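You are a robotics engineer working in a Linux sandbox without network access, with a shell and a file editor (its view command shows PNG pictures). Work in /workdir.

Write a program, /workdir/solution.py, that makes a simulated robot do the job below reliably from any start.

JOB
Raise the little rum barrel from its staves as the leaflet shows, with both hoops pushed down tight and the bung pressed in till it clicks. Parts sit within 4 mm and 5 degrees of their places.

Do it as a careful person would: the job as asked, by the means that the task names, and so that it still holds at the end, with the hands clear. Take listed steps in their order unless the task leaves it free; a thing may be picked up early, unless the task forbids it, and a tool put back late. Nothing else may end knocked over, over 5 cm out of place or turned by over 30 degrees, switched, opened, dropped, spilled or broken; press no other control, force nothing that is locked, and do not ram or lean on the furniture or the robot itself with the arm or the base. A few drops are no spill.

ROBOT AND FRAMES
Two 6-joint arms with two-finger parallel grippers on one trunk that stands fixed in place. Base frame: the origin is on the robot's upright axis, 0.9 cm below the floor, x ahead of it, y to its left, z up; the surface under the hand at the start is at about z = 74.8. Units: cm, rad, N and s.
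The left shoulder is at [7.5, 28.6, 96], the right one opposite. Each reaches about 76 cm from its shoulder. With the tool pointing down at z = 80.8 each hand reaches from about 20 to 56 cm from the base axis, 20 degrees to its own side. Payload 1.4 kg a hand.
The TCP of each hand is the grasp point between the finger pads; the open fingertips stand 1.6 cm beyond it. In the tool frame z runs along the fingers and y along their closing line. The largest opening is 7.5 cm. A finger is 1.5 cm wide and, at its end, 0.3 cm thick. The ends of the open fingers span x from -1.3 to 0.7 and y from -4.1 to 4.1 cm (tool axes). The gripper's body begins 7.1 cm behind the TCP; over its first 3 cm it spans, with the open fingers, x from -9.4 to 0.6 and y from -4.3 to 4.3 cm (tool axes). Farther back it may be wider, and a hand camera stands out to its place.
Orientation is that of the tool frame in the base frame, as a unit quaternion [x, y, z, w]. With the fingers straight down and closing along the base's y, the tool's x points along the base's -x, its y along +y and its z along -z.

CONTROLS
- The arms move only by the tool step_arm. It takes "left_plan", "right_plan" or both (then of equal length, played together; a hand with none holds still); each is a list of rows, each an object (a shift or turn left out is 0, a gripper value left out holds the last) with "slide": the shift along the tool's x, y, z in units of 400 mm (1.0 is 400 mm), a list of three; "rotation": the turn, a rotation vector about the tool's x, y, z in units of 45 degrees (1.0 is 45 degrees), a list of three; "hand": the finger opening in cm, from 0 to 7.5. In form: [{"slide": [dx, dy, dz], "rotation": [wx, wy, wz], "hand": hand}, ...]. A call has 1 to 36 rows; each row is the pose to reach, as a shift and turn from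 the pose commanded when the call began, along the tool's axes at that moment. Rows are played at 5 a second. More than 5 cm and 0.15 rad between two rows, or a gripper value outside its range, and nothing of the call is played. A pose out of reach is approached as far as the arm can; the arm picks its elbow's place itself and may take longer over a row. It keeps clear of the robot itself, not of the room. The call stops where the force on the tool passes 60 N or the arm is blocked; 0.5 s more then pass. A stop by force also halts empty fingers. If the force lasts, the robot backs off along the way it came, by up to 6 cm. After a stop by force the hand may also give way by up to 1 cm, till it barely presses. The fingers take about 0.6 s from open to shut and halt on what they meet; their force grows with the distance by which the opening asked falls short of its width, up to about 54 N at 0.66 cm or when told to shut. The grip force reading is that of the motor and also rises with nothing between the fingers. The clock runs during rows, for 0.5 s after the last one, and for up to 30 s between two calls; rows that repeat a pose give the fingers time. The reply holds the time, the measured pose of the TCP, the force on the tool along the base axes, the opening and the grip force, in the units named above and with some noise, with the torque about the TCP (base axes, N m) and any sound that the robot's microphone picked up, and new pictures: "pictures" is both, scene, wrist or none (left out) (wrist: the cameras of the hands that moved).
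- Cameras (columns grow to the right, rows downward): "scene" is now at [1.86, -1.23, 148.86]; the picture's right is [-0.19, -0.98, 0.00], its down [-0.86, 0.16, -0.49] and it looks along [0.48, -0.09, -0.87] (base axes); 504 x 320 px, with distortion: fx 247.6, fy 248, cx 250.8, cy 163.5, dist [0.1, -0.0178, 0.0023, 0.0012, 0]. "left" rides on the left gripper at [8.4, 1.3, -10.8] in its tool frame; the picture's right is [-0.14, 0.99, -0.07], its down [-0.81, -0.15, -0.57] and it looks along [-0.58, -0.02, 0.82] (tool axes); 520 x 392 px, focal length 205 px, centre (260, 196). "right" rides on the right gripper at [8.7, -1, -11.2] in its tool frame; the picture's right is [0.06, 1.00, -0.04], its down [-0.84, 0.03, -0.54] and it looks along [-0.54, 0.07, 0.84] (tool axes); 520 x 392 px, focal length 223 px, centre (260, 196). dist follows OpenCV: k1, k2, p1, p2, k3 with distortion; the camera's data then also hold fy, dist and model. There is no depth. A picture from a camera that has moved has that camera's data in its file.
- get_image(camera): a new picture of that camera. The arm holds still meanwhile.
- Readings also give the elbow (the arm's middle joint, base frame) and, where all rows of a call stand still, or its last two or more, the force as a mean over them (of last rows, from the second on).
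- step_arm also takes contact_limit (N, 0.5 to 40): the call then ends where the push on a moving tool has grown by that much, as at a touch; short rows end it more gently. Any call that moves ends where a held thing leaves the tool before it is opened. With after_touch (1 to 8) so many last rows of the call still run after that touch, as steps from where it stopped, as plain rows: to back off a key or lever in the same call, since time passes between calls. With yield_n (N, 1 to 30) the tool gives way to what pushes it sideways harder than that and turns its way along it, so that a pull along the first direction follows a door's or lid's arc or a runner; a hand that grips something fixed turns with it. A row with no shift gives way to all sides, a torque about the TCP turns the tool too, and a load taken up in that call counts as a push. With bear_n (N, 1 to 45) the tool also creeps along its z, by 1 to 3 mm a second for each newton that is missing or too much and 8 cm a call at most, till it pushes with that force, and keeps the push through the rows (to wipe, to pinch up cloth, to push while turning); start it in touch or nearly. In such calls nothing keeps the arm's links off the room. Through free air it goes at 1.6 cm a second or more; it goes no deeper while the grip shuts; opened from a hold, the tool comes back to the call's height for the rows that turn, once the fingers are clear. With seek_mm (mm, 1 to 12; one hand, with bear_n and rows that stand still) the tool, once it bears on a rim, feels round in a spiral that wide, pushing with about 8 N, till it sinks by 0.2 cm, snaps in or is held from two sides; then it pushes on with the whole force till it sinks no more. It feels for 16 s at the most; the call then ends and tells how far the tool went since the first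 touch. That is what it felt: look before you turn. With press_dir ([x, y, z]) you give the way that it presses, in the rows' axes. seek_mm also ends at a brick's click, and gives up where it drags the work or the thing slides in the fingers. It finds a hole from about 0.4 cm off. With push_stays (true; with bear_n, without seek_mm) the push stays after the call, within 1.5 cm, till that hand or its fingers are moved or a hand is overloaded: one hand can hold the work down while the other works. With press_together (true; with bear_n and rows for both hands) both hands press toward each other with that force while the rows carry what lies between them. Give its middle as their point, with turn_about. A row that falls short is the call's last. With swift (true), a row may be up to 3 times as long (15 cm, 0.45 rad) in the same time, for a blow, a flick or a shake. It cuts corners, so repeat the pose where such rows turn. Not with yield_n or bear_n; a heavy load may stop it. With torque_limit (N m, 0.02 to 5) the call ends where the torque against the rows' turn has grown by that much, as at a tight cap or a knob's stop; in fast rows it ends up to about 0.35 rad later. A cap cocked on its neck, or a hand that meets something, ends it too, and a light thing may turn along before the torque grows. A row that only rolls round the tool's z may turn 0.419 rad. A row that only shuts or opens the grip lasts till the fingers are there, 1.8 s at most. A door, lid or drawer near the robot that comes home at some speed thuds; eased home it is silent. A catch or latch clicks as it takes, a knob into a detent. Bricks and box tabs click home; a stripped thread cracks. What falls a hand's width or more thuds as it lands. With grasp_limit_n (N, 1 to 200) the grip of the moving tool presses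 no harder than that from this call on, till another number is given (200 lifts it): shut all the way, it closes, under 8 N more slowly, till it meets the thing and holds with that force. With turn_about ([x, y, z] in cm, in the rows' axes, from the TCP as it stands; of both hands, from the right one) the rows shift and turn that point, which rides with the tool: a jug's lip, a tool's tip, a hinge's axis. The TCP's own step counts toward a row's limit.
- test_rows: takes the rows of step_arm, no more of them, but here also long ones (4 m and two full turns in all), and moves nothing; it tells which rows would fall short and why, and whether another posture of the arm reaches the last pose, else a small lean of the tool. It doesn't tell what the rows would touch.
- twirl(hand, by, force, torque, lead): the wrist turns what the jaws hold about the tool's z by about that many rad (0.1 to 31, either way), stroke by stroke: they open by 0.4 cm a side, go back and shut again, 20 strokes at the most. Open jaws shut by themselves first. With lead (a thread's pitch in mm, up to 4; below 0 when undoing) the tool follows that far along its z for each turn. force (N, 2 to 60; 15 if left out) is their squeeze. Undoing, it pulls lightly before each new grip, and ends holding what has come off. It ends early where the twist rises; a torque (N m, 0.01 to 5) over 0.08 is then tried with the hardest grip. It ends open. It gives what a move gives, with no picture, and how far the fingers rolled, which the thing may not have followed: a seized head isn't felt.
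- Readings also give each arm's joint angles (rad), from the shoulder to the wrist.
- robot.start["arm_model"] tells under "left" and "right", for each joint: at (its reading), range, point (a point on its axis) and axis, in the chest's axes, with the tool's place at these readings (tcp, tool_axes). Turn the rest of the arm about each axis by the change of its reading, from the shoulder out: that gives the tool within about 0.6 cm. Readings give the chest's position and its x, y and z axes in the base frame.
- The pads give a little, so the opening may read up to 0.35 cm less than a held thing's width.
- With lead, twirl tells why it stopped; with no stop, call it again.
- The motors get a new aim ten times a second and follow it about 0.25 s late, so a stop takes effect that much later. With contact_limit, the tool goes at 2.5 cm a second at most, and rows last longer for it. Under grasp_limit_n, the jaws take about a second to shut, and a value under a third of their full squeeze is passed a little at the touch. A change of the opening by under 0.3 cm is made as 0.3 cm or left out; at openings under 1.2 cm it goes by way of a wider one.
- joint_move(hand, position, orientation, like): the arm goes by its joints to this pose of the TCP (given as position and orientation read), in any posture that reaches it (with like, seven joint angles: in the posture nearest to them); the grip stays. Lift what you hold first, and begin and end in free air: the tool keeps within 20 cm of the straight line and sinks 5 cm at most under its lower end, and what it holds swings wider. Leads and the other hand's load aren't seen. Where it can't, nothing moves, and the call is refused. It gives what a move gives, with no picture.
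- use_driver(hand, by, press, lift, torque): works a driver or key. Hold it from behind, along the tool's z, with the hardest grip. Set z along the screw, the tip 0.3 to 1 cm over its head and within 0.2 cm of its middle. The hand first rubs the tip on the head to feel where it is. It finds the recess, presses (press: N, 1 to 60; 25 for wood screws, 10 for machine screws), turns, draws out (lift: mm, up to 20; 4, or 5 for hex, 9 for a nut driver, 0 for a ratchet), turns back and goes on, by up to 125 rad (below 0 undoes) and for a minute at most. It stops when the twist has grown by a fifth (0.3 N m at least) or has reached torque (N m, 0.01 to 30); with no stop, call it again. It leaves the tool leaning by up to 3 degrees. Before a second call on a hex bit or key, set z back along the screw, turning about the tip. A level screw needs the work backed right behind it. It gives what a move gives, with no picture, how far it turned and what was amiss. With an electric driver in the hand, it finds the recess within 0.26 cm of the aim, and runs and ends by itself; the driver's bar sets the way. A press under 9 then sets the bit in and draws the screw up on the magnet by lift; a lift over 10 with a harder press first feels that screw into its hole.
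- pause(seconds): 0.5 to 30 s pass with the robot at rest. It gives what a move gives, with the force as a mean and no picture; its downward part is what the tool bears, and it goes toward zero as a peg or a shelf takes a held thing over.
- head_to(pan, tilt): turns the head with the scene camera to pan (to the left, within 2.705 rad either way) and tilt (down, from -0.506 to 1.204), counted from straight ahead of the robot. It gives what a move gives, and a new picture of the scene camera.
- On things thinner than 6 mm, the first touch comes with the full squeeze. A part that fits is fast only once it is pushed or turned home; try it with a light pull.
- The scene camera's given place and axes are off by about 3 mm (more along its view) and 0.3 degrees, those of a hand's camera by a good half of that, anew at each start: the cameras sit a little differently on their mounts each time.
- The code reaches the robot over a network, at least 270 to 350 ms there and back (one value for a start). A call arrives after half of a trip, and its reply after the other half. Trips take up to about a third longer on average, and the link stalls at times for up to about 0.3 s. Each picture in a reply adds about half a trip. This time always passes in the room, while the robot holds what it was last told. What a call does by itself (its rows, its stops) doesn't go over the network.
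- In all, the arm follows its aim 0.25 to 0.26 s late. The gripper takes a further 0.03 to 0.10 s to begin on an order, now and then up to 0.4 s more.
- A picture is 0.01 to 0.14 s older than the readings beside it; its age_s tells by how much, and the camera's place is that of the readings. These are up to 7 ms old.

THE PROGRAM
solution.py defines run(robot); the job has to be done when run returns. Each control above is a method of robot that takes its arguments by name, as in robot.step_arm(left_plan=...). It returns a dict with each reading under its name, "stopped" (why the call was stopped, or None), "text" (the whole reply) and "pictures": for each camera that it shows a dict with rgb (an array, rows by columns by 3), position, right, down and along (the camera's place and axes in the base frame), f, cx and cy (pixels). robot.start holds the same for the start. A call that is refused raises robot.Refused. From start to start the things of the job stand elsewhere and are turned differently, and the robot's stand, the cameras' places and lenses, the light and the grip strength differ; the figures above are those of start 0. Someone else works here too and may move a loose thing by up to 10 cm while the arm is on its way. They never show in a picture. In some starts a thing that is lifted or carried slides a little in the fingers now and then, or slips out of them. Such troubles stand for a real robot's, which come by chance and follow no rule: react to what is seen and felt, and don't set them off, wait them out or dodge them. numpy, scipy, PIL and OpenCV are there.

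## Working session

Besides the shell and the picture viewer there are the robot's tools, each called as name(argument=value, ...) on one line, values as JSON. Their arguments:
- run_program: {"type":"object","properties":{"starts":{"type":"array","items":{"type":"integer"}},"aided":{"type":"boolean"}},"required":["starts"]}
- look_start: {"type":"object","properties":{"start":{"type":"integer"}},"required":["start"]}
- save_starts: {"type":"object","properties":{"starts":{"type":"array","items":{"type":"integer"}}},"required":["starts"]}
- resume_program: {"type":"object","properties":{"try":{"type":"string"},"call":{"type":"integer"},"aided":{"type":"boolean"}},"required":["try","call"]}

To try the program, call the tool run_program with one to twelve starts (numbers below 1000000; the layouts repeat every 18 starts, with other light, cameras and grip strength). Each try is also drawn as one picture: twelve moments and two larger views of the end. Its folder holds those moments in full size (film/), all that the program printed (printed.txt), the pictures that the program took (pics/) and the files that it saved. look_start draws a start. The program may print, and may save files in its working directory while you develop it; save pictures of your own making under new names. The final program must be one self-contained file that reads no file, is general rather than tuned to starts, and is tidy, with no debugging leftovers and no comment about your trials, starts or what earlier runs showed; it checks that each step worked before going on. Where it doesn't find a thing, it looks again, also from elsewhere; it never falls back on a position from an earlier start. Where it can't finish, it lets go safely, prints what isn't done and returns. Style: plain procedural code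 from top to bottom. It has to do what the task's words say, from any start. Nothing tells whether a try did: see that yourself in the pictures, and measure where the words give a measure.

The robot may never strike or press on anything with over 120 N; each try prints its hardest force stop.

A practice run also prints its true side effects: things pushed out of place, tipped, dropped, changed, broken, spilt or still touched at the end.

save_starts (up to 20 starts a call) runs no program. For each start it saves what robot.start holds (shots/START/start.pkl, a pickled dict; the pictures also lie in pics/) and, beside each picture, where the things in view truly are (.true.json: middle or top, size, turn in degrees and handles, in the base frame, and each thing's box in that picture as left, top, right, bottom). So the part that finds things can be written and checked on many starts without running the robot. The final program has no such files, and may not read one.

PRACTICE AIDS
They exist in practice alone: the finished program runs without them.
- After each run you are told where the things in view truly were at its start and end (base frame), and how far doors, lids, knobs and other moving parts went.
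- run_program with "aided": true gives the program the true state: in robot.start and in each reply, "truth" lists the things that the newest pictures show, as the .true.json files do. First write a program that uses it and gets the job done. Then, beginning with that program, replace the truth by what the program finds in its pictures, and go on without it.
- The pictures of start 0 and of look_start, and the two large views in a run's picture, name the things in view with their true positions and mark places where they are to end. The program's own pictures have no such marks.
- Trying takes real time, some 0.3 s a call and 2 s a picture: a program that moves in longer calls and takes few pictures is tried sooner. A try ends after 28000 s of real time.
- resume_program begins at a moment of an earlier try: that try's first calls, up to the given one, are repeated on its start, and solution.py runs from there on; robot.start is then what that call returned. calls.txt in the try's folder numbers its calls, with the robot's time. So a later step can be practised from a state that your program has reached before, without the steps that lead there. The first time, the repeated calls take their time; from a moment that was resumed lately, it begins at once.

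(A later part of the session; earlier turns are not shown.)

```bash
cd /workdir && cat src/1_geometry.py src/2_shapes.py src/3_calibration.py
```

```text
"""Raises the table barrel: foot, tap stave, oak staves, wide hoop, head, small hoop, bung.

Lengths are in cm and angles in rad. A pose is a 4x4 matrix in the base frame.
"""
import os
import re

os.environ.setdefault("OPENBLAS_NUM_THREADS", "1")

import cv2
import numpy as np
from scipy.sparse.csgraph import dijkstra
from scipy.ndimage import gaussian_filter, minimum_filter1d
from scipy.spatial import cKDTree
from scipy.spatial.distance import cdist
from scipy.spatial.transform import Rotation

HANDS = ("left", "right")
OTHER = {"left": "right", "right": "left"}
SIDE = {"left": -1.0, "right": 1.0}
EX, EY, EZ = np.eye(3)
EIGHTH = np.pi / 4


# ---------------------------------------------------------------- poses

def pose(turn=np.eye(3), place=(0.0, 0.0, 0.0)):
    turn, place = np.asarray(turn), np.asarray(place)
    T = np.zeros(np.broadcast_shapes(turn.shape[:-2], place.shape[:-1]) + (4, 4))
    T[..., :3, :3] = turn
    T[..., :3, 3] = place
    T[..., 3, 3] = 1
    return T


def shift(x=0.0, y=0.0, z=0.0):
    return pose(place=np.stack(np.broadcast_arrays(x, y, z), -1))


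def spin(axis, angle=1.0):
    vector = np.asarray(angle, float)[..., None] * axis
    return pose(Rotation.from_rotvec(vector.reshape(-1, 3)).as_matrix().reshape(vector.shape + (3,)))


def inverse(T):
    turn = np.swapaxes(T[..., :3, :3], -1, -2)
    return pose(turn, -(turn @ T[..., :3, 3:])[..., 0])


def yaw_of(T):
    return np.arctan2(T[1, 0], T[0, 0])


def apply(T, points):
    return np.asarray(points) @ np.swapaxes(T[..., :3, :3], -1, -2) + (T[:3, 3] if T.ndim == 2 else T[..., None, :3, 3])


def difference(A, B):
    """The turn and the shift, along the base axes, that lead from pose B to pose A."""
    return np.r_[Rotation.from_matrix(A[:3, :3] @ B[:3, :3].T).as_rotvec(), A[:3, 3] - B[:3, 3]]


def nudged(T, change):
    return pose(cv2.Rodrigues(np.array(change[:3], float))[0] @ T[:3, :3], T[:3, 3] + change[3:])


def norm(vectors):
    return np.sqrt(np.einsum("...i,...i", vectors, vectors))


def unit(vectors):
    return vectors / np.maximum(norm(vectors), 1e-9)[..., None]


def dot(a, b):
    return np.einsum("...i,...i", a, b)


def grid(*values):
    return [axis.ravel() for axis in np.meshgrid(*values, indexing="ij")]


# ---------------------------------------------------------------- the arms' kinematics

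JOINT_LOW = np.array([-1.3, -1.0, 0.45, -1.536, 0.2, -2.059])
JOINT_HIGH = np.array([1.9, 2.059, 2.8, 1.536, 2.94, 2.059])
UPPER_ARM, FOREARM, ELBOW_BEND, WRIST_LINK = 26.4, 25.224, 0.2402, 7.4
TCP_FROM_WRIST = np.array([4.4, 0.0, 16.63])


def arm_root(hand):
    return np.array([6.0, -30.0 * SIDE[hand], 96.0])


def arm_frames(hand, q):
    """For joint angles (..., 6): the tool's pose, a point on each joint's axis, and these axes."""
    side = SIDE[hand]
    q = np.moveaxis(np.asarray(q, float), -1, 0)[..., None]
    out = np.cos(q[0]) * EX + side * np.sin(q[0]) * EY
    across = np.cos(q[0]) * EY - side * np.sin(q[0]) * EX

    def along(angle):
        return np.sin(angle) * out + np.cos(angle) * EZ

    root = arm_root(hand) + 0 * out
    shoulder = root + 2 * out
    elbow = shoulder + UPPER_ARM * along(q[1])
    knuckle = elbow + FOREARM * along(q[1] + q[2] - ELBOW_BEND)
    link, hinge = along(q[1] + q[2] + q[3]), along(q[1] + q[2] + q[3] + np.pi / 2)
    wrist = knuckle + WRIST_LINK * link
    z = np.sin(q[4]) * link + side * np.cos(q[4]) * across
    level = np.sin(q[4]) * across - side * np.cos(q[4]) * link
    x = np.cos(q[5]) * hinge + side * np.sin(q[5]) * level
    y = np.cos(q[5]) * level - side * np.sin(q[5]) * hinge
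    turn = np.stack([x, y, z], -1)
    return (pose(turn, wrist + turn @ TCP_FROM_WRIST), np.stack([root, shoulder, elbow, knuckle, wrist, wrist], -2),
            np.stack([side * EZ + 0 * out, across, across, across, side * hinge, side * z], -2))


def tool_pose(hand, q):
    return arm_frames(hand, q)[0]


def joints_for(hand, T):
    """Joint angles for tool poses. A pose out of reach gets angles outside the joints' ranges."""
    side = SIDE[hand]
    wrist = T[..., :3, 3] - T[..., :3, :3] @ TCP_FROM_WRIST - arm_root(hand)
    out = unit(wrist * [1, 1, 0])
    across = np.cross(EZ, out)
    x, z = T[..., :3, 0], T[..., :3, 2]
    pitch = np.arctan2(dot(z, out), z[..., 2]) % (2 * np.pi)
    far = dot(wrist, out) - 2 - WRIST_LINK * np.sin(pitch)
    high = wrist[..., 2] - WRIST_LINK * np.cos(pitch)
    stretch = (far ** 2 + high ** 2 - UPPER_ARM ** 2 - FOREARM ** 2) / (2 * UPPER_ARM * FOREARM)
    bend = np.arccos(np.clip(stretch, -1, 1))
    lift = np.arctan2(far, high) - np.arctan2(FOREARM * np.sin(bend), UPPER_ARM + FOREARM * np.cos(bend))
    hinge = np.cos(pitch)[..., None] * out - np.sin(pitch)[..., None] * EZ
    return np.stack([side * np.arctan2(out[..., 1], out[..., 0]), lift, bend + ELBOW_BEND,
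                     pitch - lift - bend - ELBOW_BEND, np.arccos(np.clip(side * dot(z, across), -1, 1)),
                     side * np.arctan2(dot(x, np.cross(z, hinge)), dot(x, hinge))], -1)


def joint_room(q):
    """How far the joints are from their stops. The last of the elbow's way counts less, as it adds little reach."""
    elbow = q[..., 2] - JOINT_LOW[2]
    return np.minimum(np.minimum(q - JOINT_LOW, JOINT_HIGH - q).min(-1), elbow * (0.25 + 0.6 * abs(elbow)))


def jacobian(hand, q, point):
    _, points, axes = arm_frames(hand, q)
    return np.r_[axes.T, np.cross(axes, point - points).T]


# ---------------------------------------------------------------- shapes of the parts and of the robot

TABLE, OAK, CHAR, STEEL, WALNUT, PINE, FELT, PAPER, BRASS, ROBOT = range(10)


def loft(rings, paint):
    """Quads that join each ring of points to the next, and the paint of each quad."""
    low, high = np.asarray(rings[:-1], float), np.asarray(rings[1:], float)
    quads = np.stack([low, np.roll(low, -1, 1), np.roll(high, -1, 1), high], 2)
    paint = np.asarray(paint)
    return quads.reshape(-1, 4, 3), np.broadcast_to(paint[:, None] if paint.ndim == 1 else paint, quads.shape[:2]).ravel()


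def capped(rings):
    rings = np.asarray(rings, float)
    return np.concatenate([0 * rings[:1] + rings[0].mean(0), rings, 0 * rings[:1] + rings[-1].mean(0)])


def lathe(profile, paint, sides=32):
    """A turned body from its (radius, height) outline; with eight sides the radius is that of the flats."""
    angle = (np.arange(sides) + 0.5) * 2 * np.pi / sides
    grow = 1 / np.cos(np.pi / sides) ** (1 if sides == 8 else 0.75)
    return loft([np.c_[grow * r * np.cos(angle), grow * r * np.sin(angle), z + 0 * angle] for r, z in profile], paint)


def rectangle(x0, x1, y0, y1, z):
    return [(x1, y0, z), (x1, y1, z), (x0, y1, z), (x0, y0, z)]


def block(width, length, height, paint=PINE):
    rings = [rectangle(-width / 2, width / 2, -length / 2, length / 2, z) for z in (-height / 2, height / 2)]
    return loft(capped(rings), paint)


def patch(width, length, z, paint):
    """A slot in a block's top, or the felt under it."""
    rings = [rectangle(-width * share, width * share, -length * share, length * share, z) for share in (0.51, 0.5, 0)]
    return loft(rings[1:], paint) if z > 0 else loft(rings[::-1], [paint, PINE])


def placed(T, part):
    return apply(T, part[0]), part[1]


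def spread_over(lengths, step):
    """Even steps along each of these lengths: the length's number and the share of it, for every step."""
    counts = np.maximum(np.round(lengths / step), 1).astype(int)
    which = np.repeat(np.arange(len(counts)), counts)
    return which, (np.arange(len(which)) - (np.cumsum(counts) - counts)[which] + 0.5) / counts[which]


def solid(parts):
    """A body's faces, with points along its edges and on its skin."""
    quads, paint = (np.concatenate(column) for column in zip(*parts))
    normal = np.cross(quads[:, 2] - quads[:, 0], quads[:, 3] - quads[:, 1])
    real = norm(normal) > 1e-7
    quads, paint, normal = quads[real], paint[real], unit(normal[real])
    start, end = quads.reshape(-1, 3), np.roll(quads, -1, 1).reshape(-1, 3)
    real = np.flatnonzero(norm(end - start) > 0.15)
    twins = real[np.array(sorted(cKDTree((start + end)[real]).query_pairs(1e-6)))]
    start, run = start[twins[:, 0]], (end - start)[twins[:, 0]]
    edge, share = spread_over(norm(run), 0.7)
    faces = twins[edge].T // 4
    strip, up = spread_over(norm(quads[:, 2:].mean(1) - quads[:, :2].mean(1)), 0.45)
    left, right = (quads[strip, a] + up[:, None] * (quads[strip, b] - quads[strip, a]) for a, b in ((0, 3), (1, 2)))
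    spot, across = spread_over(norm(right - left), 0.45)
    return {"quads": quads, "paint": paint, "normal": normal, "radius": norm(quads).max(),
            "edge": start[edge] + share[:, None] * run[edge], "edge way": unit(run[edge]), "edge faces": faces,
            "crease": (dot(*normal[faces]) < 0.8) | np.not_equal(*paint[faces]),
            "skin": left[spot] + across[:, None] * (right - left)[spot], "skin face": strip[spot]}


# A stave's sections: height from its middle, and how far its flat inside and round outside are from the barrel's axis.
STAVE_SECTIONS = np.array([[-7.86, 4.31, 5.5], [-6.67, 4.31, 5.77], [-5.2, 4.75, 6.05], [-3.5, 5.07, 6.31],
                           [-1.8, 5.23, 6.49], [0, 5.27, 6.58], [1.4, 5.21, 6.58], [2.76, 5.08, 6.5], [2.76, 5.08, 6.37],
                           [4.6, 4.73, 6.16], [6.28, 4.21, 5.86], [6.28, 4.55, 5.86], [7.86, 4.55, 5.48]])
STAVE_RADIUS, STAVE_END, STAVE_LEDGE, STAVE_STEP = 6.0, 7.86, 6.28, 2.76
TAP_POINTS = np.array([[1.2, 0, -3.2], [2.05, 0, -3.3], [2.05, 0, -2.5], [2.05, 0, -1.6], [3.0, 0, -3.25], [3.6, 0, -3.9]])
GROOVE_HEIGHT, BAND_HEIGHT = 2.15, 4.92
BLOCK_SLOTS = (-8.25, -2.75, 2.75, 8.25)
HOOPS = {"wide hoop": (6.55, 6.27, 1.76), "small hoop": (6.07, 5.69, 1.48)}   # lower radius, upper radius, height


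def stave():
    """Its middle is at the origin; x points out of the barrel and z up it."""
    angle = np.linspace(-EIGHTH / 2, EIGHTH / 2, 5)
    rings = [np.c_[np.r_[outside * np.cos(angle), inside, inside] - STAVE_RADIUS,
                   np.r_[outside * np.sin(angle), inside * np.tan(angle[[-1, 0]])], [z] * 7]
             for z, inside, outside in STAVE_SECTIONS]
    paint = np.full((len(rings) + 1, 7), OAK)
    paint[2:-3, 5] = CHAR
    return loft(capped(rings), paint)


def hoop(lower, upper, height):
    return lathe([(lower, 0), (upper, height), (upper - 0.17, height), (lower - 0.17, 0), (lower, 0)], STEEL)


SHAPES = {
    "oak stave": solid([stave()]),
    "tap stave": solid([stave(), placed(shift(1.7, 0, -3.2), block(2.8, 0.8, 0.8, BRASS)),
                        placed(shift(2.05, 0, -2.5), block(1.1, 1.3, 2.7, BRASS)),
                        placed(shift(3.45, 0, -3.7), block(1.2, 0.8, 1.7, BRASS))]),
    "foot": solid([lathe([(0, 0), (8.2, 0), (8.2, 1.77), (7.82, GROOVE_HEIGHT), (5.72, GROOVE_HEIGHT), (6.29, BAND_HEIGHT),
                          (6.1, BAND_HEIGHT), (5.55, GROOVE_HEIGHT), (4.2, GROOVE_HEIGHT)],
                         [WALNUT] * 4 + [STEEL] * 3 + [WALNUT]),
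                   lathe([(4.23, GROOVE_HEIGHT), (4.23, 3.33), (0, 3.33)], OAK, 8)]),
    "wide hoop": solid([hoop(*HOOPS["wide hoop"])]),
    "small hoop": solid([hoop(*HOOPS["small hoop"])]),
    "head": solid([lathe([(1, 0), (4.49, 0), (4.48, 0.78), (1, 0.78)], OAK, 8),
                   lathe([(1.56, 0.78), (1.56, 2.23), (0.77, 2.23), (0.77, 0)], [OAK, OAK, CHAR], 16)]),
    "bung": solid([lathe([(0, 0), (0.6, 0), (0.72, 0.22), (0.72, 1.3), (1.24, 1.3), (1.27, 2.47), (1.07, 2.82), (0, 2.82)],
                         [OAK] * 3 + [WALNUT] * 4, 16)]),
    "stave block": solid([block(7.45, 21.9, 2.98), patch(6.7, 21.2, -1.5, FELT)]
                         + [placed(shift(0, y), patch(4.8, 1.5, 1.5, WALNUT)) for y in BLOCK_SLOTS]),
    "bung block": solid([block(5.87, 5.87, 2.04), patch(5.15, 5.15, -1.03, FELT)]),
    "leaflet": solid([loft(capped([rectangle(0.72 * z, 0.72 * z + 0.5, -20, 20, z) for z in np.linspace(0, 25, 6)]), PAPER)])}
WEIGHTS = {"oak stave": 0.5, "tap stave": 0.6, "foot": 4.5, "wide hoop": 0.7, "small hoop": 0.55, "head": 0.4, "bung": 0.1}      # N

FINGER_SECTIONS = np.array([[-6.4, -6.0, 0.9, 2.4], [-4.6, -4.7, 0.8, 2.15], [-1.3, -2.6, 0.7, 0.7],
                            [0.0, -1.75, 0.7, 0.45], [1.6, -0.6, 0.55, 0.2]])   # z, back x, front x, thickness
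FINGERTIP = 1.6


def gripper_shape(opening):
    """The gripper, a little oversize, as it hides things in pictures."""
    half, slack = opening / 2, 0.3
    wide = max(half + 2.4, 4.4) + slack
    parts = [loft(capped([rectangle(-7.7, -1.1, -3.3, 3.3, z) for z in (-21, -9)]), ROBOT),
             loft(capped([rectangle(-9.7, 0.9, -4.7, 4.7, z) for z in (-10.3, -7)]), ROBOT),
             loft(capped([rectangle(-9.7, 1.2, -wide, wide, z) for z in (-7.7, -6)]), ROBOT)]
    for side in (-1, 1):
        rings = [rectangle(back - slack, front + slack, *sorted([side * (half - slack), side * (half + thick + slack)]),
                           z + slack * (z > 1)) for z, back, front, thick in FINGER_SECTIONS]
        parts.append(loft(capped(rings), ROBOT))
    return solid(parts)


def finger_balls():
    balls = []
    for z, count in ((1.45, 3), (0.9, 3), (0.3, 4), (-0.4, 4), (-1.2, 4), (-2.1, 4), (-3.2, 3), (-4.4, 3), (-5.8, 3)):
        back, front, thick = (np.interp(z, FINGER_SECTIONS[:, 0], column) for column in FINGER_SECTIONS.T[1:])
        radius = max(thick / 2, 0.15)
        balls += [(x, radius, z, radius) for x in np.linspace(back + radius, front - radius, count)]
    return np.array(balls + [(-8.2, 1.2, -6.9, 1.2)])


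FINGER_BALLS = finger_balls()
PALM_BALLS = np.array([(x, y, -8.3, 2.0) for x in (-7.7, -4.4, -1.1) for y in (-2.9, 0, 2.9)]
                      + [(-4.4, 0, -12, 3.2), (-4.4, 0, -16.6, 3.6), (2.5, 0, -10.6, 1.2), (5.2, 0, -11.3, 1.2),
                         (9.0, 0, -12.0, 3.0)])


def arm_balls(hand, q, opening):
    """Centres (..., n, 3) and radii of balls that cover the arm; those of the fingers come first."""
    T, points, axes = arm_frames(hand, q)
    finger = FINGER_BALLS + [0, opening / 2, 0, 0]
    tool = np.concatenate([finger, finger * [1, -1, 1, 1], PALM_BALLS])
    shoulder, elbow, knuckle, wrist = (points[..., k, :] for k in (1, 2, 3, 4))
    ahead = -SIDE[hand] * axes[..., 4, :]
    links = [(wrist + 6.5 * ahead, 4.2), ((wrist + knuckle) / 2 + 4 * ahead, 4.0), (knuckle, 4.8), (elbow, 6.5)]
    links += [(elbow + share * (knuckle - elbow), 4.5) for share in (0.2, 0.4, 0.6, 0.8)]
    links += [(shoulder + share * (elbow - shoulder), 4.0) for share in (0.55, 0.75)]
    return (np.concatenate([apply(T, tool[:, :3]), np.stack([centre for centre, _ in links], -2)], -2),
            np.r_[tool[:, 3], [radius for _, radius in links]])


# ---------------------------------------------------------------- where the arms truly are

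LAG = np.array([4, 12, 9, 8, 8, 6]) / 1000        # how far friction keeps each joint short of its command
STIFFNESS = np.array([8000, 8000, 8000, 1000, 1000, 1000])      # of the joints, in N cm per rad
PLAY = np.array([1.5, 2, 2, 3, 3, 3]) / 1000      # spread of each joint about the arm's error model
# The error model's terms, their usual values and their spread: per joint an offset, a gain, sag, backlash under
# gravity, backlash by the way it last moved and its play at this moment; then the turn and shift of the arm's root,
# and those of the camera on its bracket.
USUAL_ERRORS = np.ravel([[0, 7, 0, 0, 0, 0], [0, 4, 1, 2, 0, 0], [0, 3, 3, 12, 20, 0], [0, 0, 0, 2, 1, 0], [-2.7] + [-0.3] * 5,
                         [0] * 6, [0, -16, 0, 0, 0, 0], [0] * 6]) / 1000
ERROR_SPREAD = np.r_[0.01, 0.01, 0.012, 0.05, 0.04, 0.05, [0.003] * 6, [0.005] * 6, [0.002] * 6, 0.001, [0.0005] * 5, PLAY,
                     0.006, 0.008, 0.002, [0.3] * 3, [0.004] * 3, [0.12] * 3]
PLAY_TERMS = np.arange(30, 36)
ARM_TERMS = {"left": np.arange(0, 48), "right": np.arange(48, 96)}      # places in the world's covariance
SIZE_TERM = 96
HAND_LENGTH = 23.5        # the readings make up for what the wrist's offset does over this length,
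MOST_MADE_UP = 0.155      # as far as that takes no more than this of any joint
ROUGH_TABLE = 74.8
AREA = np.array([[8.0, -75.0], [88.0, 75.0]])     # where things are looked for


def read_pose(reply, hand):
    return pose(Rotation.from_quat(reply[hand + "_orientation"]).as_matrix(), reply[hand + "_position"])


def read_camera(picture):
    left, _, right = np.linalg.svd(np.c_[picture["right"], picture["down"], picture["along"]])
    return pose(left @ right, picture["position"])


def new_world(robot):
    """All that the program believes about the arms and the things, with one covariance over all of it."""
    things = [{"kind": kind, "T": None, "terms": SIZE_TERM + 1 + 6 * number + np.arange(6), "seat": None, "sought": 0,
               "missed": [], "ends": 0, "tap": np.zeros(2)} for number, kind in enumerate(KINDS)]
    w = {"robot": robot, "things": things, "size": 1.0, "arms": {}, "grips": {}, "gathered": 0, "clicked": False, "dice": np.random.default_rng(0),
         "doubt": np.diag(np.r_[ERROR_SPREAD, ERROR_SPREAD, 0.008, np.ones(6 * len(things))] ** 2)}
    for hand in HANDS:
        T = read_pose(robot.start, hand)
        w["arms"][hand] = {"command": T, "adrift": True, "read": joints_for(hand, T), "way": np.zeros(6), "held": None,
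                           "mount": inverse(T) @ read_camera(robot.start["pictures"][hand]),
                           "errors": USUAL_ERRORS.copy(), "push": np.zeros(3), "trim": np.zeros(3)}
    note_readings(w, robot.start)
    return w


def forget(w, terms, spread, kept=0.0):
    w["doubt"][terms] *= kept
    w["doubt"][:, terms] *= kept
    w["doubt"][terms, terms] += np.square(spread)


def note_readings(w, reply):
    w["clicked"] |= bool(re.search("heard.*(snap|click)", reply["text"]))
    for hand, arm in w["arms"].items():
        if hand + "_opening" in reply:
            q, arm["opening"] = joints_for(hand, read_pose(reply, hand)), max(reply[hand + "_opening"], 0.0)
        elif hand in reply["pictures"]:
            q = joints_for(hand, read_camera(reply["pictures"][hand]) @ inverse(arm["mount"]))
        else:
            continue
        kept = np.exp(-norm(q - arm["read"]) / 0.5 - min(norm(q - arm["read"]) / 0.1, 0.15))
        forget(w, ARM_TERMS[hand][PLAY_TERMS], PLAY * np.sqrt(1.02 - kept ** 2), kept)
        arm["errors"][PLAY_TERMS] *= kept
        arm["way"] = np.clip(arm["way"] + (q - arm["read"]) / 0.003, -1, 1)
        arm["read"] = q
    carry_along(w)


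def carry_along(w):
    for hand, arm in w["arms"].items():
        if arm["held"]:
            arm["held"]["T"] = tool(w, hand) @ arm["grip"]


def root_shift(w, hand):
    errors = w["arms"][hand]["errors"]
    return errors[-9:-6] + HAND_LENGTH * errors[3] * EX


def error_terms(w, hand, q, way):
    """The matrix that gives the joints' errors in this posture from the terms of the error model."""
    T, points, axes = arm_frames(hand, q)
    weights = [(1, 15.0, (points[1] + points[2]) / 2), (2, 10.0, (points[2] + points[3]) / 2),
               (3, 4.5, (points[3] + points[4]) / 2 - 2 * SIDE[hand] * axes[4]),
               (4, 4.0, points[4] + 2 * T[:3, 2]), (5, 6.0, apply(T, [-3.5, 0, -9]))]
    torque = sum((np.arange(6) <= link) * dot(np.cross(centre - points, -weight * EZ), axes)
                 for link, weight, centre in weights) / 100
    rigid = np.linalg.inv(np.r_[axes.T, np.cross(axes, points[0] - points).T])
    rigid[:, 3:] /= max(1, abs(rigid[:, 3:] @ root_shift(w, hand)).max() / MOST_MADE_UP)
    return np.hstack([np.eye(6) + HAND_LENGTH * rigid * (np.arange(6) == 3), np.diag(q - [0.4, 0.4, 1.4, 1.0, 1.57, 0]),
                      np.diag(torque / [1, 6, 4, 1.5, 1.5, 1]), np.diag(np.tanh(torque / 0.05)), np.diag(way), np.eye(6),
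                      rigid, np.zeros((6, 6))])


def joint_errors(w, hand, q, way=None):
    """What has to be added to the joint readings q."""
    arm = w["arms"][hand]
    return error_terms(w, hand, q, arm["way"] if way is None else way) @ arm["errors"]


def joints(w, hand):
    return w["arms"][hand]["read"] + joint_errors(w, hand, w["arms"][hand]["read"])


def tool(w, hand):
    return tool_pose(hand, joints(w, hand))


def mount(w, hand):
    return nudged(w["arms"][hand]["mount"], w["arms"][hand]["errors"][-6:])


def camera_slopes(w, view):
    """How a view's camera pose changes with the arm's error terms, and with its joints."""
    hand = view["hand"]
    T = view["T"] @ inverse(mount(w, hand))
    by_joints = jacobian(hand, joints_for(hand, T), view["T"][:3, 3])
    by_errors = by_joints @ view["terms"]
    by_errors[:, -6:] = np.kron(np.eye(2), T[:3, :3])
    return by_errors, by_joints


def plan_view(view, image, height, cell):
    """The image as it would look from straight above if all that it shows lay at this height."""
    camera = np.array([[view["f"], 0, view["centre"][0]], [0, view["f"], view["centre"][1]], [0, 0, 1]])
    to_table = np.array([[0, cell, AREA[0, 0]], [cell, 0, AREA[0, 1]], [0, 0, height], [0, 0, 1]])
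    warp = camera @ inverse(view["T"])[:3] @ to_table
    rows, columns = ((AREA[1] - AREA[0]) / cell).astype(int)
    plan = cv2.warpPerspective(image, warp, (columns, rows), flags=cv2.INTER_LINEAR | cv2.WARP_INVERSE_MAP)
    plan[warp[2, 0] * np.arange(columns) + warp[2, 1] * np.arange(rows)[:, None] + warp[2, 2] < 1] = 0
    return plan


def landmarks(view):
    """Distinct spots on and near the table: their rays, rough places and descriptions."""
    cell = 0.15
    light = tones(view["smooth"])[..., 0]
    light = plan_view(view, light, ROUGH_TABLE, cell)
    seen = plan_view(view, view["open"], ROUGH_TABLE, cell)
    detail = seen * (light - cv2.blur(light * seen, (25, 25)) / (cv2.blur(seen * np.float32(1), (25, 25)) + 1e-3))
    detail /= np.sqrt(cv2.blur(detail ** 2, (25, 25)) + 0.03 ** 2)
    detail = np.clip(128 + 45 * detail, 0, 255).astype(np.uint8)
    sift = cv2.SIFT_create(contrastThreshold=0.03, enable_precise_upscale=True)
    keys = {key.pt: key for key in sift.detect(detail, cv2.erode(seen, np.ones((13, 13))))}.values()
    keys = [cv2.KeyPoint(*key.pt, max(key.size, 3.5), 0) for key in sorted(keys, key=lambda key: -key.response)[:900]]
    keys, marks = sift.compute(detail, keys)
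    places = np.array([[AREA[0, 0] + cell * key.pt[1], AREA[0, 1] + cell * key.pt[0], ROUGH_TABLE] for key in keys])
    ahead = apply(inverse(view["T"]), places)
    return ahead / ahead[:, 2:], places, np.sqrt(marks / marks.sum(1, keepdims=True))


def matched_rays(views):
    """Spots that two views have in common: the two views' numbers and the ray in each."""
    spots, found = [landmarks(view) for view in views], []
    for i, (rays_i, places_i, marks_i) in enumerate(spots):
        for j, (rays_j, places_j, marks_j) in enumerate(spots[:i]):
            unlike = np.where(norm(places_i[:, None] - places_j) < 12, 2 - 2 * marks_i @ marks_j.T, 2)
            best, two = unlike.argmin(1), np.partition(unlike, 1, 1)
            sure = (two[:, 0] < 0.65 * np.minimum(two[:, 1], 0.4)) & (unlike.argmin(0)[best] == np.arange(len(best)))
            found += [(i, j, rays_i[k], rays_j[best[k]]) for k in np.flatnonzero(sure)]
    return [np.array(column) for column in zip(*found)]


def ray_misfit(first, second, ray_a, ray_b):
    """For pairs of rays from cameras with these poses: by how many pixels they miss each other, and where."""
    a, b = (first[:, :3, :3] @ ray_a[..., None])[..., 0], (second[:, :3, :3] @ ray_b[..., None])[..., 0]
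    base = second[:, :3, 3] - first[:, :3, 3]
    plane_a, plane_b, both = np.cross(base, a), np.cross(base, b), np.cross(a, b)
    miss = 210 * dot(a, plane_b) / np.sqrt(dot(plane_a, plane_a) + dot(plane_b, plane_b) + 2)
    return miss, first[:, :3, 3] + a * (dot(plane_b, both) / (dot(both, both) + 1e-9))[:, None]


def calibrate(w, views):
    """Finds both arms' errors, the views' true poses and the table's height from what the views have in common."""
    first, second, ray_a, ray_b = matched_rays(views)
    blue = [bluish(view) for view in views]
    count, terms = len(views), len(ERROR_SPREAD)
    spread = np.r_[ERROR_SPREAD, ERROR_SPREAD, np.tile(PLAY, count), 100.0]
    spread[PLAY_TERMS] = spread[terms + PLAY_TERMS] = 1e-5
    state, rows = np.zeros(len(spread)), np.arange(len(first))
    for blur in (12, 12, 8, 5, 3, 2, 1.5, 1, 1, 0.7, 0.7, 0.5, 0.5, 0.5, 0.5, 0.5):
        chain = np.zeros((6 * count + 1, len(state)))
        chain[-1, -1] = 1
        for k, view in enumerate(views):
            hand, own = view["hand"], slice(2 * terms + 6 * k, 2 * terms + 6 * k + 6)
            shared = slice(HANDS.index(hand) * terms, (HANDS.index(hand) + 1) * terms)
            errors = w["arms"][hand]["errors"] = USUAL_ERRORS + state[shared]
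            view["terms"] = error_terms(w, hand, view["read"], view["way"])
            view["T"] = tool_pose(hand, view["read"] + view["terms"] @ errors + state[own]) @ mount(w, hand)
            chain[6 * k:6 * k + 6, shared], chain[6 * k:6 * k + 6, own] = camera_slopes(w, view)
        cameras = np.array([view["T"] for view in views])
        miss, spot = ray_misfit(cameras[first], cameras[second], ray_a, ray_b)
        slope = np.zeros((2, len(rows), 6 * count + 1))
        slope[1, :, -1] = -1
        for axis, step in enumerate(1e-5 * np.eye(6)):
            moved = np.array([nudged(camera, step) for camera in cameras])
            for which, pair in ((first, (moved[first], cameras[second])), (second, (cameras[first], moved[second]))):
                new_miss, new_spot = ray_misfit(*pair, ray_a, ray_b)
                slope[:, rows, 6 * which + axis] = 1e5 * np.array([new_miss - miss, new_spot[:, 2] - spot[:, 2]])
        weight = (blur / (blur ** 2 + miss ** 2)) ** 2
        wide = norm(cameras[first, :3, 3] - cameras[second, :3, 3]) > 10
        flat = wide & (abs(miss) < blur) & (abs(spot - [48, 0, 75]) < [28, 60, 4]).all(1)
        for k, view in enumerate(views):
            flat[first == k] &= sample(blue[k], pixels(view, ray_a[first == k])) > 0
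        table = np.median(spot[flat, 2]) if flat.any() else np.nan
        rise = np.where(flat, spot[:, 2] - table, 0)
        level = flat * (blur <= 1) * (0.25 / (0.25 ** 2 + rise ** 2)) ** 2
        slope, weight = slope.reshape(2 * len(rows), -1), np.r_[weight, level]
        doubt = np.linalg.inv(chain.T @ (slope.T * weight @ slope) @ chain + np.diag(spread ** -2))
        state -= doubt @ (chain.T @ (slope.T @ (weight * np.r_[miss, rise])) + state / spread ** 2)
    w["doubt"][:SIZE_TERM, :SIZE_TERM] = 2 * doubt[:SIZE_TERM, :SIZE_TERM]
    w["table"] = table
    return flat.sum() >= 10
```

```bash
cd /workdir && cat src/4_vision.py src/5_fitting.py
```

```text
# ---------------------------------------------------------------- pictures

CONTRAST = np.array([1.0, 2.0, 2.0], np.float32)
# Each paint's tones, counted from those of the table, and their spread.
PALETTE, PALETTE_SPREAD = np.array([[[-0.03, 0.00, 0.00], [0.20, 0.05, 0.05]], [[-0.25, 0.45, 0.43], [0.27, 0.07, 0.20]],
                                    [[-0.78, 0.33, 0.20], [0.18, 0.06, 0.12]], [[-0.65, 0.09, 0.02], [0.28, 0.06, 0.05]],
                                    [[-0.60, 0.38, 0.22], [0.33, 0.11, 0.15]], [[0.12, 0.28, 0.36], [0.28, 0.07, 0.12]],
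                                    [[-1.10, 0.20, 0.05], [0.30, 0.07, 0.06]], [[0.35, 0.19, 0.16], [0.22, 0.06, 0.07]]],
                                   np.float32).transpose(1, 0, 2)


def rays(view, spots):
    return np.concatenate([(spots - view["centre"]) / view["f"], np.ones(spots.shape[:-1] + (1,))], -1)


def pixels(view, points):
    """Where points, given in the camera's frame, lie in the picture."""
    return points[..., :2] / np.maximum(points[..., 2:], 0.01) * view["f"] + view["centre"]


def sample(image, spots):
    """The image's values at these spots; zero outside it."""
    flat = np.clip(spots.reshape(-1, 2), -9, 9999).astype(np.float32)
    sheet = np.pad(flat, ((0, 256 - len(flat) % 256), (0, 0))).reshape(-1, 256, 2)
    values = cv2.remap(image, sheet, None, cv2.INTER_LINEAR).reshape((-1,) + image.shape[2:])
    return values[:len(flat)].reshape(spots.shape[:-1] + image.shape[2:])


def tones(rgb):
    """Lightness, redness and yellowness, as logarithms."""
    red, green, blue = np.moveaxis(np.log(rgb + np.float32(10)), -1, 0)
    return np.stack([(red + green + blue) / 3, red - green, green - blue], -1)


def new_view(w, hand, picture):
    arm = w["arms"][hand]
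    view = {"hand": hand, "rgb": np.ascontiguousarray(picture["rgb"], np.uint8), "f": picture["f"],
            "centre": np.array([picture["cx"], picture["cy"]]) - 0.5, "T": tool(w, hand) @ mount(w, hand),
            "read": arm["read"], "way": arm["way"], "terms": error_terms(w, hand, arm["read"], arm["way"])}
    view["open"] = np.ones(view["rgb"].shape[:2], np.uint8)
    for quad in apply(inverse(mount(w, hand)), gripper_shape(arm["opening"])["quads"]):
        outline = np.concatenate([quad + share * (np.roll(quad, 1, 0) - quad) for share in np.arange(0, 1, 0.1)])
        outline = outline[outline[:, 2] > 0.5]
        if len(outline):
            cv2.fillConvexPoly(view["open"], cv2.convexHull(pixels(view, outline).astype(np.int32)), 0)
    view["smooth"] = cv2.GaussianBlur(view["rgb"].astype(np.float32), (0, 0), 0.6)
    view["clear"] = cv2.erode(view["open"], np.ones((5, 5)), borderValue=0)
    other = OTHER[hand]
    centres, radii = arm_balls(other, joints(w, other), 0)
    for centre, radius in zip(apply(inverse(view["T"]), centres[-13:]), radii[-13:]):
        if centre[2] > radius:
            ball = pixels(view, centre + radius * unit(np.transpose(grid(*[[-1, -0.4, 0.4, 1]] * 3))))
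            cv2.fillConvexPoly(view["clear"], cv2.convexHull(ball.astype(np.int32)), 0)
    view["other hand"] = turned_faces(view, gripper_shape(w["arms"][other]["opening"]), tool(w, other), 1.0)
    return view


def bluish(view):
    """Where the picture is bluer than the grey gripper in it."""
    tone = tones(view["smooth"])
    warmth = (tone - np.median(tone[view["open"] == 0], 0)) @ [0, 1, 1]
    return (cv2.blur((warmth < -0.12).astype(np.float32), (7, 7)) > 0.8).astype(np.uint8) * view["open"]


def likeness(w, view):
    """For each pixel and paint, from 0 to 255: how much the pixel looks like that paint."""
    if "like" not in view:
        tone = tones(view["smooth"]) - w["arms"][view["hand"]]["table tone"]
        like = np.array([np.exp(-0.3 * dot(*[(tone - mean) / spread] * 2)) for mean, spread in zip(PALETTE, PALETTE_SPREAD)])
        view["like"] = (255 * like / (like.max(0) + 0.03)).astype(np.uint8)
        view["like"][PAPER] = cv2.morphologyEx(cv2.medianBlur(view["like"][PAPER], 5), cv2.MORPH_CLOSE, np.ones((25, 25)))
    return view["like"]


# ---------------------------------------------------------------- fitting shapes to the edges in pictures

def cut_at_lens(quads):
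    """Draws the corners that lie behind the camera along their edges to just before it."""
    before, after = np.roll(quads, 1, 1), np.roll(quads, -1, 1)
    run = np.where(before[..., 2:] > after[..., 2:], before, after) - quads
    return quads + run * np.clip((1.1 - quads[..., 2:]) / np.maximum(run[..., 2:], 1e-6), 0, 1)


def turned_faces(view, shape, T, size):
    """A body's faces that are turned to the camera: their outlines in the picture, planes and paints."""
    T = inverse(view["T"]) @ T
    quads, normal = apply(T, size * shape["quads"].reshape(-1, 3)).reshape(-1, 4, 3), shape["normal"] @ T[:3, :3].T
    reach = dot(normal, quads[:, 0] + quads[:, 2]) / 2
    quads = cut_at_lens(quads) if quads[..., 2].min() < 1 else quads
    front = (reach < 0) & (quads[..., 2].min(1) > 1)
    return pixels(view, quads[front]), normal[front] / reach[front, None], shape["paint"][front]


def faces_in_view(w, view, things, more=None):
    faces = [turned_faces(view, SHAPES[thing["kind"]], thing["T"], w["size"]) for thing in things]
    return [np.concatenate(column) for column in zip(more or view["other hand"], *faces)]


def first_hits(view, faces, spots):
    """Depth and paint of the nearest face behind each spot of the picture."""
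    depth, seen = np.full(len(spots), np.inf), np.full(len(spots), TABLE)
    low, high = faces[0].min(1).astype(np.float32), faces[0].max(1).astype(np.float32)
    near = np.flatnonzero(((low < spots.max(0, initial=0)) & (high > spots.min(0, initial=9999))).all(1))
    u, v = spots.astype(np.float32).T[..., None]
    spot, face = np.nonzero((u > low[near, 0]) & (u < high[near, 0]) & (v > low[near, 1]) & (v < high[near, 1]))
    outline, plane, paint = (column[near[face]] for column in faces)
    x, y = (outline - spots[spot, None]).T
    inside = np.flatnonzero((x * np.roll(y, -1, 0) <= y * np.roll(x, -1, 0) + 1e-6).all(0))
    distance = 1 / dot(plane[inside], rays(view, spots[spot[inside]]))
    order = np.argsort(-distance)
    depth[spot[inside][order]], seen[spot[inside][order]] = distance[order], paint[inside][order]
    return depth, seen


def edge_matches(w, view, faces, thing, reach):
    """For the points of a thing's edges that the view should show: the picture's edges within reach across them."""
    shape, T = SHAPES[thing["kind"]], inverse(view["T"]) @ thing["T"]
    points = apply(T, w["size"] * shape["edge"])
    facing = dot((shape["normal"] @ T[:3, :3].T)[shape["edge faces"]], points) < 0
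    spots = pixels(view, points)
    keep = np.flatnonzero(((facing[0] != facing[1]) | (facing[0] & shape["crease"])) & (points[:, 2] > 2)
                          & (sample(view["clear"], spots) > 0))
    if len(keep) < 4:
        return None
    along = unit(pixels(view, points[keep] + 0.01 * shape["edge way"][keep] @ T[:3, :3].T) - spots[keep])
    points, spots, across = points[keep], spots[keep], along @ [[0, 1], [-1, 0]]
    depth, paint = (column.reshape(2, -1) for column in first_hits(view, faces, np.r_[spots - 0.3 * across, spots + 0.3 * across]))
    keep = (depth.max(0) > points[:, 2] - 0.25) & (paint < BRASS).all(0)
    if keep.sum() < 4:
        return None
    points, spots, along, across, paint = points[keep], spots[keep], along[keep], across[keep], paint[:, keep]
    sight, eye = points @ view["T"][:3, :3].T, view["T"][:3, 3]
    before_room = (paint == TABLE).any(0) & (inside_table(w, eye + sight * (w["table"] - eye[2]) / np.minimum(sight[:, 2:], -0.01)) < 0)
    steps = np.arange(-reach - 1.5, reach + 1.6, 0.5)
    line = spots[:, None] + steps[:, None] * across[:, None]
    colour = sum(sample(view["smooth"], line + side * along[:, None]) for side in (-1.2, 0, 1.2)) / 3
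    sharp = norm(colour[:, 2:] - colour[:, :-2])
    tone = tones(colour) * CONTRAST
    jump = tone[:, 4:] - tone[:, :-4]
    palette = PALETTE * CONTRAST
    plain = before_room | (paint[0] == paint[1]) | (paint == STEEL).any(0) & (paint != OAK).all(0)
    agree = np.where(plain[:, None], 0.6, np.clip(0.4 + dot(unit(jump), unit(palette[paint[1]] - palette[paint[0]])[:, None]), 0, 1))
    before, here, after = sharp[:, :-2], sharp[:, 1:-1], sharp[:, 2:]
    quality = dot(jump, jump) / (dot(jump, jump) + 0.2 ** 2) * agree * (here > before) * (here >= after)
    quality *= sample(view["clear"], line[:, 2:-2])
    offset = steps[2:-2] + 0.25 * (after - before) / np.maximum(2 * here - before - after, abs(after - before) + 1e-6)
    best = np.argsort(-quality, 1)[:, :4]
    pull = np.c_[across, -dot(across, points[:, :2]) / points[:, 2]] * (view["f"] / points[:, 2:]) @ view["T"][:3, :3].T
    lever = apply(view["T"], points) - thing["T"][:3, 3]
    return {"offset": np.take_along_axis(offset, best, 1), "quality": np.take_along_axis(quality, best, 1),
            "by thing": np.c_[np.cross(lever, pull), pull], "by size": dot(lever, pull),
            "by camera": -np.c_[np.cross(sight, pull), pull], "plain": plain,
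            "trust": np.full(len(points), 1 / (2 + len(points) / 25)), "spots": spots}


def joined(matches):
    return {name: np.concatenate([match[name] for match in matches]) for name in matches[0]}


def best_change(found, slope, stiffness, drift, reach):
    """The change that lays the edge points on the picture's edges, its covariance, and how well each point fits."""
    change = np.zeros(len(drift))
    for blur in np.geomspace(reach / 2.5, max(reach / 6, 0.5), 5):
        miss = found["offset"] - (slope @ change)[:, None]
        chance = found["quality"] * np.exp(-0.5 * (miss / blur / 1.3) ** 2)
        share = chance / (chance.sum(1, keepdims=True) + 0.15) * found["trust"][:, None] / blur ** 2
        doubt = np.linalg.inv(slope.T * share.sum(1) @ slope + stiffness)
        change += doubt @ (slope.T @ dot(share, miss) - stiffness @ (drift + change))
    return change, doubt, chance.max(1)


def support(plain, fits):
    """The share of a thing's edges that the pictures show where they should be; faint edges count less."""
    weight = np.where(plain, 0.25, 1.0)
    return dot(weight, np.minimum(fits / 0.4, 1)) / (weight.sum() + 2)


def settle(w, views, thing, others, reaches, spread):
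    """Moves a thing to where its edges fit the views best, and gives their support there."""
    first, share, thing["shown"] = thing["T"], 0.0, 0
    rest = [faces_in_view(w, view, others) for view in views]
    for reach in reaches:
        matches = [edge_matches(w, view, faces_in_view(w, view, [thing], faces), thing, reach)
                   for view, faces in zip(views, rest)]
        if not any(matches):
            return 0.0
        found = joined([match for match in matches if match])
        change, _, fits = best_change(found, found["by thing"], np.diag(spread ** -2), difference(thing["T"], first), reach)
        thing["T"], thing["shown"], share = nudged(thing["T"], change), len(fits), support(found["plain"], fits)
    return share


def holder(w, thing):
    return next((hand for hand in HANDS if w["arms"][hand]["held"] is thing), None)


def thing_slopes(w, thing, count):
    """How a thing's pose changes with the world's terms; those of a held thing are its pose in the hand."""
    slopes, hand = np.zeros((6, count)), holder(w, thing)
    slopes[:, thing["terms"]] = np.eye(6)
    if hand:
        arm = w["arms"][hand]
        slopes[:, thing["terms"]] = np.kron(np.eye(2), tool(w, hand)[:3, :3])
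        slopes[:, ARM_TERMS[hand]] = jacobian(hand, joints(w, hand), thing["T"][:3, 3]) @ error_terms(w, hand, arm["read"], arm["way"])
    return slopes


def fit_world(w, views, reaches, play, distance):
    """Corrects the arms' errors, the parts' size and the poses of all things within this distance of the cameras.

    Each thing is left with the number of its edge points in view and with their support."""
    own = len(w["doubt"])
    count = own + 6 * len(views)
    stiffness = np.diag(np.r_[np.zeros(own), np.tile(play, len(views)) ** -2])
    stiffness[:own, :own] = np.linalg.inv(w["doubt"])
    drift = np.zeros(count)
    for reach in reaches:
        matches, slopes, moves = [], [], np.zeros((len(views), 6, count))
        for number, view in enumerate(views):
            moves[number][:, ARM_TERMS[view["hand"]]], moves[number][:, own + 6 * number + np.arange(6)] = camera_slopes(w, view)
            near = [thing for thing in known(w) if thing["kind"] != "leaflet" and in_sight(view, thing, distance)]
            faces = faces_in_view(w, view, near)
            for thing in near:
                match = edge_matches(w, view, faces, thing, reach)
                if match:
                    matches.append(match | {"owner": np.full(len(match["trust"]), thing["terms"][0])})
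                    slopes.append(match["by camera"] @ moves[number] + match["by thing"] @ thing_slopes(w, thing, count))
                    slopes[-1][:, SIZE_TERM] = match["by size"]
        for thing in w["things"]:
            thing["shown"], thing["support"] = 0, 0.0
        if not matches:
            return
        found = joined(matches)
        change, doubt, fits = best_change(found, np.concatenate(slopes), stiffness, drift, reach)
        drift += change
        w["doubt"] = (doubt + doubt.T)[:own, :own] / 2
        w["size"] *= 1 + change[SIZE_TERM]
        for view, move in zip(views, moves):
            view["T"] = nudged(view["T"], move @ change)
        for hand, arm in w["arms"].items():
            arm["errors"] += change[ARM_TERMS[hand]]
            if arm["held"]:
                arm["grip"] = nudged(arm["grip"], change[arm["held"]["terms"]])
        for thing in known(w):
            its = found["owner"] == thing["terms"][0]
            thing["T"] = nudged(thing["T"], change[thing["terms"]])
            thing["shown"], thing["support"] = its.sum(), support(found["plain"][its], fits[its])
        carry_along(w)


def in_sight(view, thing, distance):
    middle, radius = apply(inverse(view["T"]), thing["T"][:3, 3]), SHAPES[thing["kind"]]["radius"]
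    return norm(middle) < distance and (abs(middle[:2]) < middle[2] * view["centre"] / view["f"] + 1.5 * radius).all()
```

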